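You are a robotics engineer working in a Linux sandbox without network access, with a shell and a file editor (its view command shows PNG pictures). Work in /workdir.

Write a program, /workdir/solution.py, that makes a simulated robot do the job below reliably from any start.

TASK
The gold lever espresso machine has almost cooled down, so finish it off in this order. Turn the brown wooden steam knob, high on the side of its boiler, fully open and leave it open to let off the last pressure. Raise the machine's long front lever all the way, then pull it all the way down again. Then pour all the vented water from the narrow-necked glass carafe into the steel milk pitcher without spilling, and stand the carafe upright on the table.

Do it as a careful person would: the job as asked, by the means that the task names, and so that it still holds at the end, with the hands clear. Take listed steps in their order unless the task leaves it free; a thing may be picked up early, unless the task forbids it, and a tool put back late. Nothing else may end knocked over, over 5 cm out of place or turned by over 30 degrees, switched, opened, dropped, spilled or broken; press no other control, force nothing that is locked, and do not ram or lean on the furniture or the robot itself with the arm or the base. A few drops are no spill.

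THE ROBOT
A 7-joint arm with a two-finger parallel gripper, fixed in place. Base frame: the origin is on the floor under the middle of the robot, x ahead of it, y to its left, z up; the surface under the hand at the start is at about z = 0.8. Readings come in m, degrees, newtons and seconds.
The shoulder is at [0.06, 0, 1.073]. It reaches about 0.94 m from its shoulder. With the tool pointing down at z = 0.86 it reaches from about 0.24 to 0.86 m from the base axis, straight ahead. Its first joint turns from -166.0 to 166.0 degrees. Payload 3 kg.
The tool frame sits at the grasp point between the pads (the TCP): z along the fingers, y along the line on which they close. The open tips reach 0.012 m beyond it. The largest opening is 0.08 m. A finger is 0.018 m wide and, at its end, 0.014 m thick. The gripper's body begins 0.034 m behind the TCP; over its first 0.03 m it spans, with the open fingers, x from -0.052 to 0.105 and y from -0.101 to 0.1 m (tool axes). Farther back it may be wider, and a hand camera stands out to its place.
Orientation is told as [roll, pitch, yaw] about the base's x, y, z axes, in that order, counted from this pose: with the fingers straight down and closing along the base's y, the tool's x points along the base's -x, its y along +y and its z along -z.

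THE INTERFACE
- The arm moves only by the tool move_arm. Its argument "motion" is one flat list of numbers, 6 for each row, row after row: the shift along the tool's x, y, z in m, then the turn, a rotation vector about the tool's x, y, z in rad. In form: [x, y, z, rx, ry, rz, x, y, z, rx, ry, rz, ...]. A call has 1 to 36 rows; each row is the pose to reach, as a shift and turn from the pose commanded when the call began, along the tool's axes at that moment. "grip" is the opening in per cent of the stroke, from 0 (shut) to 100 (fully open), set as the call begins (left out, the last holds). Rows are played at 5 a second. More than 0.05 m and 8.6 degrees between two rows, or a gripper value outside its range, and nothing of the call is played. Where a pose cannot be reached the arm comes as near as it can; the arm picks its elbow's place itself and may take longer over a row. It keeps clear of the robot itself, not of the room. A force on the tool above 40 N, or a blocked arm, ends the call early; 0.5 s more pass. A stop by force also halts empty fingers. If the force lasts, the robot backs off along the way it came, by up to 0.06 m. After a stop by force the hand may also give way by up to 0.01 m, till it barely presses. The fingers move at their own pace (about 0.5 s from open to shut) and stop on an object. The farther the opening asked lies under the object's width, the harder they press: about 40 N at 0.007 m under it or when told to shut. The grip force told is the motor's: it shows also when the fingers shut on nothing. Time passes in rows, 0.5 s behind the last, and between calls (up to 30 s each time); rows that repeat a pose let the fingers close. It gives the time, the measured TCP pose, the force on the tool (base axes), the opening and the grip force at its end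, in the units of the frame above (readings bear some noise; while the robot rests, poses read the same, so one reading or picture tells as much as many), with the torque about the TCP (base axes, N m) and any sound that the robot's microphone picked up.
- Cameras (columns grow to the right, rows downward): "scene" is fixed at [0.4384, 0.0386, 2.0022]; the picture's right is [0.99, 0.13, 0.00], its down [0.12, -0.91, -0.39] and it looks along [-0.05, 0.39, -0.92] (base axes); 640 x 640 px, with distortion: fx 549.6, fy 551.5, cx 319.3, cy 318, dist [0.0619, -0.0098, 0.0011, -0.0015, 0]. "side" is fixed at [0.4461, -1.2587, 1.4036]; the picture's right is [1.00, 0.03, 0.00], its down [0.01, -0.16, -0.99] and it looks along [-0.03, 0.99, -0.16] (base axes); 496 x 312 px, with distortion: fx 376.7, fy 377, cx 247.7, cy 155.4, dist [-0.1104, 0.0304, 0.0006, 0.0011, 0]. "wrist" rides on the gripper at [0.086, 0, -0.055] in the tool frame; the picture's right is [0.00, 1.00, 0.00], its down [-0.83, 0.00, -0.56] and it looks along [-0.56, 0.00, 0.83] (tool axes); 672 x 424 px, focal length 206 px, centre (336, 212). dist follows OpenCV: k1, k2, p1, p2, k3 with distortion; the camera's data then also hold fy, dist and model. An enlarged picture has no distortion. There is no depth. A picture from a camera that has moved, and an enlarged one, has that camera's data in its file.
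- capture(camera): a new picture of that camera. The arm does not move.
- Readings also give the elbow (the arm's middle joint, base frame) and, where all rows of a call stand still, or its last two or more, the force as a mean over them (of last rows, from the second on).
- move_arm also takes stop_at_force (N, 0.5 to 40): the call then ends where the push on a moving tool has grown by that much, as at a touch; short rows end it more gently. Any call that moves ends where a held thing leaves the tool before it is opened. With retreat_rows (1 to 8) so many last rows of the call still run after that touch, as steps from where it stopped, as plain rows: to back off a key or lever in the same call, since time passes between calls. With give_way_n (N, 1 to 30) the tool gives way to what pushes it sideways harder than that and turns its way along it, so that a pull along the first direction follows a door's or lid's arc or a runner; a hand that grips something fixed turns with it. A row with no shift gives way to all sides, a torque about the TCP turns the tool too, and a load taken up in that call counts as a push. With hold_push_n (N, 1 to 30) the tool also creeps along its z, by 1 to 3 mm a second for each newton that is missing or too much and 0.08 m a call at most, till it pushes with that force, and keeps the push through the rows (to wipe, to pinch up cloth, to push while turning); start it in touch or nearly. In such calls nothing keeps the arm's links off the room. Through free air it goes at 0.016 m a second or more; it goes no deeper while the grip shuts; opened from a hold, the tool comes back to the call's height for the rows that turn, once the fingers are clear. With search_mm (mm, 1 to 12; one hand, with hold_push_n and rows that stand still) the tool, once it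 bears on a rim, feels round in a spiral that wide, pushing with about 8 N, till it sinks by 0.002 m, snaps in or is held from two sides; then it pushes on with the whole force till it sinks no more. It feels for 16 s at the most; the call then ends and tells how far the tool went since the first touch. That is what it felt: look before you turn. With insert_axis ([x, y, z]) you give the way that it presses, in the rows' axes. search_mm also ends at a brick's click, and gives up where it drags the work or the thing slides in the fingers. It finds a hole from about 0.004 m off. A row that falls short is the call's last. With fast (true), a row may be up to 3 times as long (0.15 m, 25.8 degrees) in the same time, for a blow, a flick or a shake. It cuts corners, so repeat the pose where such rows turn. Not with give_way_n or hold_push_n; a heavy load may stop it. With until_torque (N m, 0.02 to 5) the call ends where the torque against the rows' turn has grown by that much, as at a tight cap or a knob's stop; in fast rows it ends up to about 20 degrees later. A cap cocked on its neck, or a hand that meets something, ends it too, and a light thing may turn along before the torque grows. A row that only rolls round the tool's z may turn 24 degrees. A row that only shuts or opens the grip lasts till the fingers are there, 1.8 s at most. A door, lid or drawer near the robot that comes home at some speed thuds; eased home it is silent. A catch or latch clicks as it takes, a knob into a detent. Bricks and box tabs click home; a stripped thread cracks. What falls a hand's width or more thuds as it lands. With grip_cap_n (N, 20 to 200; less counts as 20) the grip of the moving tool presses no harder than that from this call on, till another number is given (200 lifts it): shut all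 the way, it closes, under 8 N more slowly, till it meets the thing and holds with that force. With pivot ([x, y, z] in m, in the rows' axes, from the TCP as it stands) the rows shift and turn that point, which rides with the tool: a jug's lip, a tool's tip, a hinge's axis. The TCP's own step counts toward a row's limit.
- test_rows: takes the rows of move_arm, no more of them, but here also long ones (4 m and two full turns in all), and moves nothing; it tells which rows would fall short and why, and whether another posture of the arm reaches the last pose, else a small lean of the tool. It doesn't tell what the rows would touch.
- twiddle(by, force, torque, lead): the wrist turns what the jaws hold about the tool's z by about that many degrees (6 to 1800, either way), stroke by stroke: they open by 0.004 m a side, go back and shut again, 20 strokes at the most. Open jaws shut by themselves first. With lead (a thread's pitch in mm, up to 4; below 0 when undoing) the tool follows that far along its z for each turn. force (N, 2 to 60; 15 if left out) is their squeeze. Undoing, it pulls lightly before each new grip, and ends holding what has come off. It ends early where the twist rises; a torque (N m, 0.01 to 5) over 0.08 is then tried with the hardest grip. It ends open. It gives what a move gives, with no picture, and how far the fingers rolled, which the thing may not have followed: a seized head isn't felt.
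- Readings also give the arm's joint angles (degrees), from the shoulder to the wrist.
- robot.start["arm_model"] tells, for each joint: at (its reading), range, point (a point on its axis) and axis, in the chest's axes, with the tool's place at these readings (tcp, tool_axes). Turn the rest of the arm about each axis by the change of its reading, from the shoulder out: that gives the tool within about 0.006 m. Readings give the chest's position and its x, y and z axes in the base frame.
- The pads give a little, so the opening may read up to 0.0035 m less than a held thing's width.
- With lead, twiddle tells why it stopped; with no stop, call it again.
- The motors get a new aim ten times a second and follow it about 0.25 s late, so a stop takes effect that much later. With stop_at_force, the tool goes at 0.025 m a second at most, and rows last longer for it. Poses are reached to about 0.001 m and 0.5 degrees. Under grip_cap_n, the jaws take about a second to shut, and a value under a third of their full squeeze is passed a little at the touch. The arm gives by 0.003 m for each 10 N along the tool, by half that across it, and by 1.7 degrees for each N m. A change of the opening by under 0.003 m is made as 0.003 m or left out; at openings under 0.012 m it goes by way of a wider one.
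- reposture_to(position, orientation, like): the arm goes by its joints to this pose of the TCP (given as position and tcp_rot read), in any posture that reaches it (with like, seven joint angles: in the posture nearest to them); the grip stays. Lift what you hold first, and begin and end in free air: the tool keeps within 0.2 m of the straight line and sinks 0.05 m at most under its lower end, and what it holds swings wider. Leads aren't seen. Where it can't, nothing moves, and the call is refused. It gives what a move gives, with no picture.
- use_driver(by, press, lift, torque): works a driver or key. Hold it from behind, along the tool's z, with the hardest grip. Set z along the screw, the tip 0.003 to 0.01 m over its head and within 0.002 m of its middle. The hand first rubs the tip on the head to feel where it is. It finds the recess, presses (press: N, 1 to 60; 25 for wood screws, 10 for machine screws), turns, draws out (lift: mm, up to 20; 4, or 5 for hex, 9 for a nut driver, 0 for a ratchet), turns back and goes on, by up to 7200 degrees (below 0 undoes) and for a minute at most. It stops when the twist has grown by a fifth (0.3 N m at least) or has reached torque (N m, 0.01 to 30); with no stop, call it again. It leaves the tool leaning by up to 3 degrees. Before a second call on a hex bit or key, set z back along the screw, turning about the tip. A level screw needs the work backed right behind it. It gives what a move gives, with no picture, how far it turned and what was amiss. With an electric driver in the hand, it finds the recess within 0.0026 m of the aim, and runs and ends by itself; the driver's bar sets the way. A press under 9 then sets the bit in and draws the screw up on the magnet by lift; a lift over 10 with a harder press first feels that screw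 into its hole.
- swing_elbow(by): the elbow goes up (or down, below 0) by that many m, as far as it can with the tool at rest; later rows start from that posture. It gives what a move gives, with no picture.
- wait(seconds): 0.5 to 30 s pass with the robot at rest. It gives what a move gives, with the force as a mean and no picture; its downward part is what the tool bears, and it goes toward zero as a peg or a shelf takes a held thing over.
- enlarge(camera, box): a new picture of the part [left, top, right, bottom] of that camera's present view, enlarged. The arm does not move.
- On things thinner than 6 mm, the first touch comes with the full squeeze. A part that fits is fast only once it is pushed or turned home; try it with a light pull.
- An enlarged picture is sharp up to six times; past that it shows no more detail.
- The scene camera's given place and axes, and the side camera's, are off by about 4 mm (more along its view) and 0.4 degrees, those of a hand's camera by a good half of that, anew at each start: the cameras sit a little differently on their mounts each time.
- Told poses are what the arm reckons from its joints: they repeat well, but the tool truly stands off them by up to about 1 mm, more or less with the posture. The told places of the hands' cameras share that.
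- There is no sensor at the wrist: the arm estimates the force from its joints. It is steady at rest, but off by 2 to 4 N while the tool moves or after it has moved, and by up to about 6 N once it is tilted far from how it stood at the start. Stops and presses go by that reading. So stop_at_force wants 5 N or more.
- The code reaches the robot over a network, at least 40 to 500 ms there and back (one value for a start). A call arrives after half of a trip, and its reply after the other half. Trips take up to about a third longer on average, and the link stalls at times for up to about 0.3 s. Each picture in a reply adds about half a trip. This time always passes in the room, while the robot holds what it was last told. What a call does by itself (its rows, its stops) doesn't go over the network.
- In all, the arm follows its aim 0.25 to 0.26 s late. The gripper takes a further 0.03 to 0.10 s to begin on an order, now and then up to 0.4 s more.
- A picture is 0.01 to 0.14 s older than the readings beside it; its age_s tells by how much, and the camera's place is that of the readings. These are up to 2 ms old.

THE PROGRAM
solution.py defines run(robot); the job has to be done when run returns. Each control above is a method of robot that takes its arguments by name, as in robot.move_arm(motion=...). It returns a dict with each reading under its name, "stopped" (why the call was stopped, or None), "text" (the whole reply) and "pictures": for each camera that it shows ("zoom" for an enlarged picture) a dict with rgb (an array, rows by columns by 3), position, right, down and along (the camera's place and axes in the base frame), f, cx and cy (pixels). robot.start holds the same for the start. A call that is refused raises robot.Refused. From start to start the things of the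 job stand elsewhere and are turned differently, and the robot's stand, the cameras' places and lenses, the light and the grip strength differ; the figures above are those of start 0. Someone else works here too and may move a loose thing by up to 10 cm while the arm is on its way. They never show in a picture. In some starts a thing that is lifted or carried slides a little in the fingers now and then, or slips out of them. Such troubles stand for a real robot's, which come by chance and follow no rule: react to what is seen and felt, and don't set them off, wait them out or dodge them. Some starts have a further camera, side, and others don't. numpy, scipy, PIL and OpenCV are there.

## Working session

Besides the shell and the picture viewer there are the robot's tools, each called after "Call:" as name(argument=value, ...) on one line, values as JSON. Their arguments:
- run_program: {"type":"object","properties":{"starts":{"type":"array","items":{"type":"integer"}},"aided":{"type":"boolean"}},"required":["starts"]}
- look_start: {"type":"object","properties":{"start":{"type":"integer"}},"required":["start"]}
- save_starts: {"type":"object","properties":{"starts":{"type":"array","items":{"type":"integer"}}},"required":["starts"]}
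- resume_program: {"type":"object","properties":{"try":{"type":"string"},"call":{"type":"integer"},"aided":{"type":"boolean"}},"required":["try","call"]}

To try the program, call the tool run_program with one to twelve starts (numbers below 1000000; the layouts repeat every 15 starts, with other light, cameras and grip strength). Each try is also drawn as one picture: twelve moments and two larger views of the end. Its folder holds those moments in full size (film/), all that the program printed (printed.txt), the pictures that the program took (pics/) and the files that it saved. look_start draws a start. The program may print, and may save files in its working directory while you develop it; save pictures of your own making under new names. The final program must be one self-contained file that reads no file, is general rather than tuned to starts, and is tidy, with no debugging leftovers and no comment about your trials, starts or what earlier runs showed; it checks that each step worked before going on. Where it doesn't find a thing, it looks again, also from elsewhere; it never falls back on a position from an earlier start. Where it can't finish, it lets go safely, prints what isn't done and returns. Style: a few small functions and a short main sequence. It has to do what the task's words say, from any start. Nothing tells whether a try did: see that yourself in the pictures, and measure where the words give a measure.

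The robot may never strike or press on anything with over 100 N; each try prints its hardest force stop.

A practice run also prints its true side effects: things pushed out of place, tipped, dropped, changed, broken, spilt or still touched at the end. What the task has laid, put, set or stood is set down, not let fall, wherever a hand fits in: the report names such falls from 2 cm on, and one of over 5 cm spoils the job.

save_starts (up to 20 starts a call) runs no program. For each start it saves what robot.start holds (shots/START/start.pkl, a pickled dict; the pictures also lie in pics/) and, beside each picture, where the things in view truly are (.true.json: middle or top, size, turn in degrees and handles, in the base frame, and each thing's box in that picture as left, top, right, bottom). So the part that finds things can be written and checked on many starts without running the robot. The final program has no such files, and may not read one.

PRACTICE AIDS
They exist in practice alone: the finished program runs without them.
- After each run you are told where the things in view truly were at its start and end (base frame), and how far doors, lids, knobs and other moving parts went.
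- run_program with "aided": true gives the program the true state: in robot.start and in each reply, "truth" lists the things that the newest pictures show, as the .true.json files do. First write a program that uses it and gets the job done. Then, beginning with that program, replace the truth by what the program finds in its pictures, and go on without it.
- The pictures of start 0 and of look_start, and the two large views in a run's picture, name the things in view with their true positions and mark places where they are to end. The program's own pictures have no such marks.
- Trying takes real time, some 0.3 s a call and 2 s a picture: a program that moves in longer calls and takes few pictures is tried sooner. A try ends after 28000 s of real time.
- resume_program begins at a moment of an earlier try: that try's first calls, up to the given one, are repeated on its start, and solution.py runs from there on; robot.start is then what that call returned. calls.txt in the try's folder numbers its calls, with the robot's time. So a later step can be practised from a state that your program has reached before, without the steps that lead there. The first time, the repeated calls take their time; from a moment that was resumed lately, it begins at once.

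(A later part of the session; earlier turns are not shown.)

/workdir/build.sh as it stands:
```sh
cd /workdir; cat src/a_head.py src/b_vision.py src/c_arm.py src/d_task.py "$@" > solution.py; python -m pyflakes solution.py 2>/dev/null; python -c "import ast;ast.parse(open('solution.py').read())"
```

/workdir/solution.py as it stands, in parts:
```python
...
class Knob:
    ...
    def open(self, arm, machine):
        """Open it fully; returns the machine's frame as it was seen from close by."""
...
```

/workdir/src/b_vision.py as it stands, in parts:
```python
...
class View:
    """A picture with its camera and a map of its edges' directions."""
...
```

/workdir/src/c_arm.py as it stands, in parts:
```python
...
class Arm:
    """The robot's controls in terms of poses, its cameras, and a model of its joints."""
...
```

Call:
run_program(starts=[42,43,44,46,47,51], aided=true)

```text
start 42: the program ran to its end; ended at 303 s after 207 calls; force stops 0; side effects: none; picture: runs/027_start42/film.png
truly, at the start (base frame, m): steam knob middle [0.672, 0.672, 1.028], turned to 0.0 degrees (shut 0.0, open 120.0); brew lever middle [0.373, 0.542, 1.048], turned to -0.0 degrees (shut 0.0, open 62.0); glass carafe middle [0.581, 0.246, 0.871], turned 129.0 degrees; milk pitcher middle [0.726, 0.439, 0.847], turned 26.0 degrees; wooden table top [0.848, 0.141, 0.8], turned -45.0 degrees
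truly, at the end (base frame, m): steam knob middle [0.673, 0.672, 1.028], turned to 120.0 degrees (shut 0.0, open 120.0); brew lever middle [0.374, 0.541, 1.048], turned to -0.0 degrees (shut 0.0, open 62.0); glass carafe middle [0.586, 0.25, 0.871], turned 128.0 degrees; milk pitcher middle [0.726, 0.439, 0.847], turned 26.0 degrees; wooden table top [0.848, 0.141, 0.8], turned -45.0 degrees; basket box lid middle [0.726, 0.247, 0.864], turned to -0.0 degrees (shut 0.0, open 150.0); basket box middle [0.726, 0.251, 0.832], turned 177.0 degrees; espresso cup middle [0.503, 0.376, 0.828], turned -135.0 degrees
truly, parts that move: steam knob turns from 0 (shut) to 120 (open) degrees: 0 at the start, 0 to 120 on the way, 120 at the end; brew lever turns from 0 (shut) to 62 (open) degrees: -0 at the start, -0 to 62 on the way, -0 at the end; piston rod slides from 0 (shut) to 36 (open) mm: -0 at the start, -0 to 33.5 on the way, -0 at the end; steam wand turns from 0 (shut) to 55 (open) degrees: -0 at the start, -0 to -0 on the way, -0 at the end; gauge needle turns from 0 (shut) to 270 (open) degrees: 7.5 at the start, 7.5 to 7.5 on the way, 7.5 at the end; boiler switch turns from 0 (shut) to 50 (open) degrees: -0 at the start, -0 to -0 on the way, -0 at the end; dial turns from 0 (shut) to 355 (open) degrees: 0 at the start, 0 to 0 on the way, 0 at the end; basket box lid turns from 0 (shut) to 150 (open) degrees: -0 at the start, -0 to -0 on the way, -0 at the end

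start 43: the program ran to its end; ended at 308 s after 214 calls; force stops 0; side effects: none; picture: runs/027_start43/film.png
truly, at the start (base frame, m): steam knob middle [0.672, 0.672, 1.028], turned to 0.0 degrees (shut 0.0, open 120.0); brew lever middle [0.373, 0.542, 1.048], turned to -0.0 degrees (shut 0.0, open 62.0); glass carafe middle [0.361, 0.064, 0.871], turned 143.0 degrees; milk pitcher middle [0.55, 0.263, 0.847], turned 68.0 degrees; wooden table top [0.848, 0.141, 0.8], turned -45.0 degrees
truly, at the end (base frame, m): steam knob middle [0.672, 0.672, 1.028], turned to 120.0 degrees (shut 0.0, open 120.0); brew lever middle [0.373, 0.542, 1.048], turned to -0.0 degrees (shut 0.0, open 62.0); glass carafe middle [0.362, 0.064, 0.871], turned 143.0 degrees; milk pitcher middle [0.55, 0.263, 0.847], turned 68.0 degrees; wooden table top [0.848, 0.141, 0.8], turned -45.0 degrees; basket box lid middle [0.635, 0.155, 0.864], turned to -0.0 degrees (shut 0.0, open 150.0)
truly, parts that move: steam knob turns from 0 (shut) to 120 (open) degrees: 0 at the start, 0 to 120 on the way, 120 at the end; brew lever turns from 0 (shut) to 62 (open) degrees: -0 at the start, -0 to 62 on the way, -0 at the end; piston rod slides from 0 (shut) to 36 (open) mm: -0 at the start, -0 to 33.5 on the way, -0 at the end; gauge needle turns from 0 (shut) to 270 (open) degrees: 7.5 at the start, 7.5 to 7.5 on the way, 7.5 at the end; steam wand turns from 0 (shut) to 55 (open) degrees: -0 at the start, -0 to -0 on the way, -0 at the end; boiler switch turns from 0 (shut) to 50 (open) degrees: -0 at the start, -0 to -0 on the way, -0 at the end; dial turns from 0 (shut) to 355 (open) degrees: 0 at the start, 0 to 0 on the way, 0 at the end; left table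 drawer slides from 0 (shut) to 280 (open) mm: 0 at the start, 0 to 0 on the way, 0 at the end

start 44: the program ran to its end; ended at 365 s after 227 calls; force stops 0; side effects: none; picture: runs/027_start44/film.png
truly, at the start (base frame, m): steam knob middle [0.671, 0.672, 1.028], turned to 0.0 degrees (shut 0.0, open 120.0); brew lever middle [0.372, 0.542, 1.048], turned to -0.0 degrees (shut 0.0, open 62.0); glass carafe middle [0.491, 0.193, 0.871], turned 91.0 degrees; milk pitcher middle [0.652, 0.537, 0.847], turned 151.0 degrees; wooden table top [0.848, 0.141, 0.8], turned -45.0 degrees
truly, at the end (base frame, m): steam knob middle [0.672, 0.672, 1.028], turned to 120.0 degrees (shut 0.0, open 120.0); brew lever middle [0.374, 0.541, 1.048], turned to -0.0 degrees (shut 0.0, open 62.0); glass carafe middle [0.489, 0.197, 0.871], turned 91.0 degrees; milk pitcher middle [0.652, 0.537, 0.847], turned 151.0 degrees; wooden table top [0.848, 0.141, 0.8], turned -45.0 degrees; basket box lid middle [0.657, 0.249, 0.864], turned to -0.0 degrees (shut 0.0, open 150.0); basket box middle [0.658, 0.253, 0.832], turned 177.0 degrees
truly, parts that move: steam knob turns from 0 (shut) to 120 (open) degrees: 0 at the start, 0 to 120 on the way, 120 at the end; brew lever turns from 0 (shut) to 62 (open) degrees: -0 at the start, -0 to 62 on the way, -0 at the end; piston rod slides from 0 (shut) to 36 (open) mm: -0 at the start, -0 to 33.5 on the way, -0 at the end; steam wand turns from 0 (shut) to 55 (open) degrees: -0 at the start, -0 to -0 on the way, -0 at the end; gauge needle turns from 0 (shut) to 270 (open) degrees: 7.5 at the start, 7.5 to 7.5 on the way, 7.5 at the end; boiler switch turns from 0 (shut) to 50 (open) degrees: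 -0 at the start, -0 to -0 on the way, -0 at the end; dial turns from 0 (shut) to 355 (open) degrees: 0 at the start, 0 to 0 on the way, 0 at the end; basket box lid turns from 0 (shut) to 150 (open) degrees: -0 at the start, -0 to -0 on the way, -0 at the end
solution.py:987: RuntimeWarning: invalid value encountered in arccos
  OUT[-1] += f" hold {1000 * within(self.hold, 0.0705 * Z)} {np.degrees(np.arccos((tool @ np.linalg.inv(self.hold))[2, 2])):.0f} w {self.arm.reading['width']}"

start 46: the program ran to its end; ended at 333 s after 215 calls; force stops 0; side effects: none; picture: runs/027_start46/film.png
truly, at the start (base frame, m): steam knob middle [0.636, 0.707, 1.028], turned to 0.0 degrees (shut 0.0, open 120.0); brew lever middle [0.337, 0.578, 1.048], turned to -0.0 degrees (shut 0.0, open 62.0); glass carafe middle [0.348, 0.091, 0.871], turned 16.0 degrees; milk pitcher middle [0.587, 0.491, 0.847], turned -56.0 degrees; wooden table top [0.812, 0.176, 0.8], turned -45.0 degrees
truly, at the end (base frame, m): steam knob middle [0.637, 0.707, 1.028], turned to 120.0 degrees (shut 0.0, open 120.0); brew lever middle [0.338, 0.577, 1.048], turned to 0.0 degrees (shut 0.0, open 62.0); glass carafe middle [0.347, 0.094, 0.871], turned 15.0 degrees; milk pitcher middle [0.587, 0.491, 0.847], turned -56.0 degrees; wooden table top [0.812, 0.176, 0.8], turned -45.0 degrees; basket box lid middle [0.562, 0.153, 0.864], turned to -0.0 degrees (shut 0.0, open 150.0); basket box middle [0.562, 0.158, 0.832], turned 177.0 degrees
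truly, parts that move: steam knob turns from 0 (shut) to 120 (open) degrees: 0 at the start, 0 to 120 on the way, 120 at the end; brew lever turns from 0 (shut) to 62 (open) degrees: -0 at the start, -0 to 62 on the way, 0 at the end; piston rod slides from 0 (shut) to 36 (open) mm: -0 at the start, -0 to 33.5 on the way, 0 at the end; gauge needle turns from 0 (shut) to 270 (open) degrees: 7.5 at the start, 6.4 to 7.5 on the way, 6.4 at the end; steam wand turns from 0 (shut) to 55 (open) degrees: -0 at the start, -0 to -0 on the way, -0 at the end; dial turns from 0 (shut) to 355 (open) degrees: 0 at the start, 0 to 0 on the way, 0 at the end; basket box lid turns from 0 (shut) to 150 (open) degrees: -0 at the start, -0 to -0 on the way, -0 at the end

start 47: the program ran to its end; ended at 358 s after 214 calls; force stops 0; side effects: none; picture: runs/027_start47/film.png
truly, at the start (base frame, m): steam knob middle [0.636, 0.707, 1.028], turned to 0.0 degrees (shut 0.0, open 120.0); brew lever middle [0.337, 0.578, 1.048], turned to -0.0 degrees (shut 0.0, open 62.0); glass carafe middle [0.351, 0.096, 0.871], turned -45.0 degrees; milk pitcher middle [0.546, 0.45, 0.847], turned -23.0 degrees; wooden table top [0.812, 0.176, 0.8], turned -45.0 degrees
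truly, at the end (base frame, m): steam knob middle [0.637, 0.707, 1.028], turned to 120.0 degrees (shut 0.0, open 120.0); brew lever middle [0.338, 0.577, 1.048], turned to -0.0 degrees (shut 0.0, open 62.0); glass carafe middle [0.35, 0.097, 0.871], turned -46.0 degrees; milk pitcher middle [0.546, 0.45, 0.847], turned -23.0 degrees; wooden table top [0.812, 0.176, 0.8], turned -45.0 degrees; basket box lid middle [0.547, 0.138, 0.864], turned to -0.0 degrees (shut 0.0, open 150.0); basket box middle [0.547, 0.143, 0.832], turned 177.0 degrees
truly, parts that move: steam knob turns from 0 (shut) to 120 (open) degrees: 0 at the start, 0 to 120 on the way, 120 at the end; brew lever turns from 0 (shut) to 62 (open) degrees: -0 at the start, -0 to 62 on the way, -0 at the end; piston rod slides from 0 (shut) to 36 (open) mm: -0 at the start, -0 to 33.5 on the way, -0 at the end; gauge needle turns from 0 (shut) to 270 (open) degrees: 7.5 at the start, 7.5 to 7.5 on the way, 7.5 at the end; steam wand turns from 0 (shut) to 55 (open) degrees: -0 at the start, -0 to -0 on the way, -0 at the end; boiler switch turns from 0 (shut) to 50 (open) degrees: -0 at the start, -0 to -0 on the way, -0 at the end; dial turns from 0 (shut) to 355 (open) degrees: 0 at the start, 0 to 0 on the way, 0 at the end; basket box lid turns from 0 (shut) to 150 (open) degrees: -0 at the start, -0 to -0 on the way, -0 at the end
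solution.py:987: RuntimeWarning: invalid value encountered in arccos
  OUT[-1] += f" hold {1000 * within(self.hold, 0.0705 * Z)} {np.degrees(np.arccos((tool @ np.linalg.inv(self.hold))[2, 2])):.0f} w {self.arm.reading['width']}"

start 51: the program ran to its end; ended at 264 s after 175 calls; force stops 0; side effects: none; picture: runs/027_start51/film.png
truly, at the start (base frame, m): steam knob middle [0.9, 0.0, 1.028], turned to 0.0 degrees (shut 0.0, open 120.0); brew lever middle [0.597, 0.12, 1.048], turned to -0.0 degrees (shut 0.0, open 62.0); glass carafe middle [0.362, -0.36, 0.871], turned 26.0 degrees; milk pitcher middle [0.601, -0.176, 0.847], turned -93.0 degrees; wooden table top [0.649, -0.5, 0.8], turned -90.0 degrees
truly, at the end (base frame, m): steam knob middle [0.9, 0.0, 1.028], turned to 120.0 degrees (shut 0.0, open 120.0); brew lever middle [0.597, 0.12, 1.048], turned to -0.0 degrees (shut 0.0, open 62.0); glass carafe middle [0.366, -0.357, 0.871], turned 26.0 degrees; milk pitcher middle [0.601, -0.176, 0.847], turned -93.0 degrees; wooden table top [0.649, -0.5, 0.8], turned -90.0 degrees; basket box lid middle [0.547, -0.339, 0.864], turned to -0.0 degrees (shut 0.0, open 150.0)
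truly, parts that move: steam knob turns from 0 (shut) to 120 (open) degrees: 0 at the start, 0 to 120 on the way, 120 at the end; brew lever turns from 0 (shut) to 62 (open) degrees: -0 at the start, -0 to 62 on the way, -0 at the end; piston rod slides from 0 (shut) to 36 (open) mm: -0 at the start, -0 to 33.5 on the way, -0 at the end; gauge needle turns from 0 (shut) to 270 (open) degrees: 7.5 at the start, 7.5 to 7.5 on the way, 7.5 at the end; steam wand turns from 0 (shut) to 55 (open) degrees: -0 at the start, -0 to -0 on the way, -0 at the end; boiler switch turns from 0 (shut) to 50 (open) degrees: -0 at the start, -0 to -0 on the way, -0 at the end; dial turns from 0 (shut) to 355 (open) degrees: 0 at the start, 0 to 0 on the way, 0 at the end; basket box lid turns from 0 (shut) to 150 (open) degrees: -0 at the start, -0 to -0 on the way, -0 at the end
```

```bash
cd /workdir; for r in runs/027_*; do echo $r; grep -E "hold|^feel|carafe z|TROUBLE|STOP|plan" $r/log.txt | tail -7 | cut -c1-150; done
```

```text
runs/027_start42
fit <genexpr> shape wrist 0.59  hold [-34.6   0.5  -0. ] 90 w 0.0605 true [-35.2   0.2   0.4] 90
fit <genexpr> shape wrist 0.61  hold [-34.8   1.   -0.3] 98 w 0.0605 true [-35.5   0.8   1. ] 97
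fit <genexpr> shape wrist 0.63  hold [-34.9   0.5   0.1] 107 w 0.0605 true [-35.5   0.2   0.8] 106
fit <genexpr> shape wrist 0.67  hold [-36.3   1.2  -0.7] 116 w 0.0597 true [-37.6  -0.5   2.2] 114
fit <genexpr> shape wrist 0.65  hold [-37.    0.9  -0.5] 125 w 0.0597 true [-37.3  -0.    2.4] 123
feel True [-2.8 -2.4 -2.3 -0.5  3. ]
   lever -0.0 carafe z [0.799, 0.943]
runs/027_start43
fit <genexpr> shape wrist 0.80  hold [-34.6   0.5   1.8] 90 w 0.061 true [-35.7  -0.1   1.9] 90
fit <genexpr> shape wrist 0.77  hold [-35.1   1.1   2. ] 98 w 0.0608 true [-35.5  -0.2   2.3] 98
fit <genexpr> shape wrist 0.70  hold [-35.    1.2   1.6] 107 w 0.0608 true [-35.6  -0.3   1.3] 107
fit <genexpr> shape wrist 0.65  hold [-35.2   1.2   1.8] 116 w 0.0608 true [-35.    0.2   1.6] 116
fit <genexpr> shape wrist 0.66  hold [-35.3   1.    1.9] 125 w 0.0608 true [-36.1  -0.1   1.6] 125
feel True [-3.8 -3.6 -3.6 -3.1 -3.2 -1.5  2.4]
   lever -0.0 carafe z [0.8, 0.941]
runs/027_start44
fit <genexpr> shape wrist 0.58  hold [-35.6   0.1  -1.5] 90 w 0.0614 true [-34.9   0.4  -0.4] 90
fit <genexpr> shape wrist 0.54  hold [-35.9   0.5  -1.5] 98 w 0.0614 true [-35.5   0.8  -0.3] 98
fit <genexpr> shape wrist 0.55  hold [-35.7  -0.2  -1.4] 107 w 0.0614 true [-35.5   0.1  -0.6] 107
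fit <genexpr> shape wrist 0.50  hold [-34.7  -0.2  -1.5] 116 w 0.0614 true [-35.    1.1  -0.8] 116
fit <genexpr> shape wrist 0.50  hold [-35.1  -0.1  -1.5] 125 w 0.0614 true [-35.    0.8  -0.9] 125
feel True [ 0.   0.3  0.3 -0.1  2.2  4.5  7.7]
   lever -0.0 carafe z [0.8, 0.941]
runs/027_start46
fit <genexpr> shape wrist 0.55  hold [-39.1   1.6   2.9] 90 w 0.0584 true [-38.7  -0.7   1.3] 88
fit <genexpr> shape wrist 0.53  hold [-38.4   1.7   2.6] 98 w 0.0584 true [-38.4  -0.1   1.6] 96
fit <genexpr> shape wrist 0.48  hold [-38.1   1.4   2.6] 107 w 0.0584 true [-38.7  -0.9   2. ] 106
fit <genexpr> shape wrist 0.45  hold [-38.6   1.8   2.6] 116 w 0.0584 true [-38.9   0.2   1.2] 115
fit <genexpr> shape wrist 0.43  hold [-38.6   2.3   2.8] 125 w 0.0584 true [-38.3  -0.1   1.6] 123
feel True [0.2 0.2 0.2 0.2 0.3 4.9 7. ]
   lever 0.0 carafe z [0.799, 0.943]
runs/027_start47
fit <genexpr> shape wrist 0.68  hold [-34.9   1.1  -0.3] 90 w 0.0597 true [-34.6   0.4   1.4] 89
fit <genexpr> shape wrist 0.63  hold [-35.7   1.5  -0.4] 98 w 0.0595 true [-34.9   0.5   0.9] 97
fit <genexpr> shape wrist 0.54  hold [-35.3   0.8  -0.3] 107 w 0.0595 true [-34.9   0.3   2.1] 106
fit <genexpr> shape wrist 0.53  hold [-35.9   0.5  -0.6] 116 w 0.0595 true [-35.2  -0.2   0.6] 115
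fit <genexpr> shape wrist 0.55  hold [-35.1   0.9   0.4] 125 w 0.0595 true [-34.9   0.6   1.5] 124
feel True [-3.6 -3.6 -3.8 -3.9 -2.2  2.3]
   lever -0.0 carafe z [0.8, 0.942]
runs/027_start51
fit <genexpr> shape wrist 0.66  hold [-34.5   1.   -2.7] 90 w 0.0615 true [-35.1  -0.4  -2.5] 90
fit <genexpr> shape wrist 0.64  hold [-34.6   0.6  -2.2] 98 w 0.0615 true [-35.2   0.3  -2.6] 98
fit <genexpr> shape wrist 0.57  hold [-34.5   0.2  -2.6] 107 w 0.0615 true [-35.5   0.2  -1.6] 107
fit <genexpr> shape wrist 0.52  hold [-35.    0.3  -2.3] 116 w 0.0615 true [-35.6  -0.2  -2.5] 116
fit <genexpr> shape wrist 0.56  hold [-35.1   0.5  -2.3] 125 w 0.0615 true [-35.3   0.3  -1.9] 125
feel True [2.  2.2 2.3 2.5 3.9 7.7]
   lever -0.0 carafe z [0.8, 0.941]
```

View /workdir/runs/027_start51/film.png

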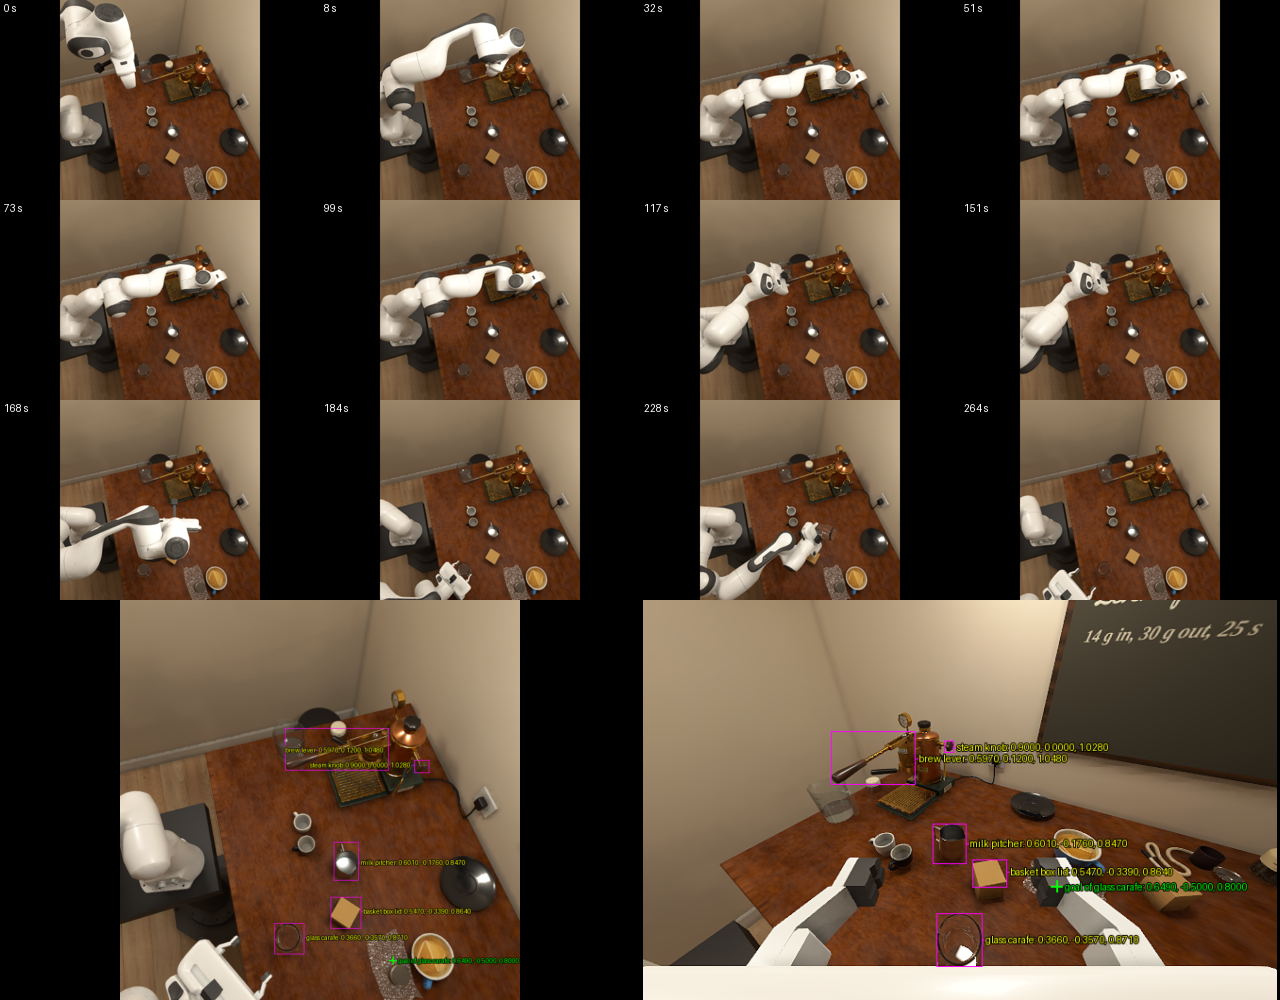

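```bash
cd /workdir; ls runs/027_start51 runs/024_start28 runs/025_start28; grep -rl "gauge" runs/*/*.txt | head; cat dev/knobonly.py; cat runs/024_start28/printed.txt | head -20; grep -h gauge runs/02[2-5]*/*.txt | cut -c1-300| head
```

```text
runs/024_start28:
calls.txt
film
film.png
keep.pkl
log.txt
pics
printed.txt
solution.py

runs/025_start28:
calls.txt
film
film.png
keep.pkl
log.txt
pics
printed.txt
solution.py

runs/027_start51:
calls.txt
film
film.png
keep.pkl
log.txt
pics
printed.txt
solution.py

def _run(robot):
    arm = Arm(robot)
    machine = attempt(Knob().open, arm)
    KEEP["machine"] = machine
start [-0.6  0.8  1.2] [ 0.1 -0.  -0. ] [-0.3, 1.4, 0.2] None
[ 32.  65.  33.  43. -20.  38. -90.]
shut [-0.3  2.4  1.1] [-0.1 -0.  -0. ] [-5.5, -3.6, 1.4] None
turn [0.  4.2 1.1] [-0.8  0.   0.2] [-5.3, -4.2, -0.2] None
time_s: 25.5
position: [0.6744, 0.6653, 1.0315]
tcp_rot: [-49.8, -7.8, 144.0]
ft_force: [-5.3, -4.2, -0.2]
moment: [-0.47, 0.23, -0.22]
width: 0.0391
finger_force: 28.6
joint angles: [28.0, 61.0, 32.9, 57.0, -22.7, 19.4, -89.4]
elbow: [0.3119, 0.1848, 1.1659]
joints allow a turn about the tool's z of: [240.0, -130.0]
chest position: [0.0001, -0.0, 1.0731]
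chest axes: [[1.0, 0.0, 0.0001], [0.0, 1.0, 0.0001], [-0.0001, -0.0001, 1.0]]
open [0.1 4.3 1.1] [-0.8  0.   0.2] [-0.1, 1.0, -0.2] None
back [-0.1  0.5  0.8] [-0.1 -0.2  0. ] [-0.8, 1.3, -0.2] None
5.081052493479853
shut [-0.2  4.   2.3] [-0.6 -0.2 -0. ] [-8.6, -8.0, -0.2] None
```

```bash
cd /workdir; tail -5 runs/027_start51/calls.txt | cut -c1-200; cat > dev/gauge.py <<'EOF'


def run(robot):
    arm = Arm(robot) if "arm_model" in robot.start else None
    v = View("scene", robot.capture(camera="scene")["pictures"]["scene"], 0)
    for i in range(4):
        r = robot.enlarge(camera="scene", box=[400, 110, 500, 210])
        print(r["time_s"] if "time_s" in r else "", [(t["name"], t.get("now")) for t in r.get("truth", [])])
        robot.wait(seconds=2)
EOF
sh build.sh dev/gauge.py
```

```text
171 258.6 s move_arm
172 260.0 s move_arm
173 261.1 s move_arm
174 261.2 s capture
175 263.6 s move_arm
```

Call:
resume_program(try="027_start51", call=175, aided=true)

```text
start 51: the program ran to its end; ended at 275 s after 9 calls; force stops 0; side effects: none; picture: runs/028_start51/film.png
truly, at the start (base frame, m): steam knob middle [0.9, 0.0, 1.028], turned to 0.0 degrees (shut 0.0, open 120.0); brew lever middle [0.597, 0.12, 1.048], turned to -0.0 degrees (shut 0.0, open 62.0); glass carafe middle [0.362, -0.36, 0.871], turned 26.0 degrees; milk pitcher middle [0.601, -0.176, 0.847], turned -93.0 degrees; wooden table top [0.649, -0.5, 0.8], turned -90.0 degrees
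truly, at the end (base frame, m): steam knob middle [0.9, 0.0, 1.028], turned to 120.0 degrees (shut 0.0, open 120.0); brew lever middle [0.597, 0.12, 1.048], turned to -0.0 degrees (shut 0.0, open 62.0); glass carafe middle [0.366, -0.357, 0.871], turned 26.0 degrees; milk pitcher middle [0.601, -0.176, 0.847], turned -93.0 degrees; wooden table top [0.649, -0.5, 0.8], turned -90.0 degrees; basket box lid middle [0.547, -0.339, 0.864], turned to -0.0 degrees (shut 0.0, open 150.0)
truly, parts that move: steam knob turns from 0 (shut) to 120 (open) degrees: 0 at the start, 0 to 120 on the way, 120 at the end; brew lever turns from 0 (shut) to 62 (open) degrees: -0 at the start, -0 to 62 on the way, -0 at the end; piston rod slides from 0 (shut) to 36 (open) mm: -0 at the start, -0 to 33.5 on the way, -0 at the end; steam wand turns from 0 (shut) to 55 (open) degrees: -0 at the start, -0 to -0 on the way, -0 at the end; dial turns from 0 (shut) to 355 (open) degrees: 0 at the start, 0 to 0 on the way, 0 at the end; basket box lid turns from 0 (shut) to 150 (open) degrees: -0 at the start, -0 to -0 on the way, -0 at the end
 [('steam knob', 120.0), ('brew lever', -0.0), ('glass carafe', None), ('milk pitcher', None), ('wooden table', None), ('basket box lid', -0.0)]
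 [('steam knob', 120.0), ('brew lever', -0.0), ('glass carafe', None), ('milk pitcher', None), ('wooden table', None), ('basket box lid', -0.0)]
 [('steam knob', 120.0), ('brew lever', -0.0), ('glass carafe', None), ('milk pitcher', None), ('wooden table', None), ('basket box lid', -0.0)]
 [('steam knob', 120.0), ('brew lever', -0.0), ('glass carafe', None), ('milk pitcher', None), ('wooden table', None), ('basket box lid', -0.0)]
```

```bash
cd /workdir; sh build.sh; wc -l solution.py; awk 'length>120' solution.py; python -m pyflakes solution.py; grep -n "print\|open(\|truth" solution.py; python - <<'EOF'
import ast,re
s=open('/workdir/solution.py').read(); t=ast.parse(s)
names=set()
for n in t.body:
    if isinstance(n,(ast.FunctionDef,ast.ClassDef)):
        names.add(n.name)
        if isinstance(n,ast.ClassDef): names|={m.name for m in n.body if isinstance(m,ast.FunctionDef)}
    if isinstance(n,ast.Assign):
        for x in ast.walk(n.targets[0]):
            if isinstance(x,ast.Name): names.add(x.id)
print([n for n in names if len(re.findall(r'\b'+n+r'\b',s))<2])
EOF
cp solution.py old/clean_v1.py
```

```text
933 solution.py
675:    def open(self, arm, machine):
931:        print(f"Gave up: {trouble}. Not done: {'; '.join(undone)}.")
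['run']
python3.13: No module named pyflakes
```

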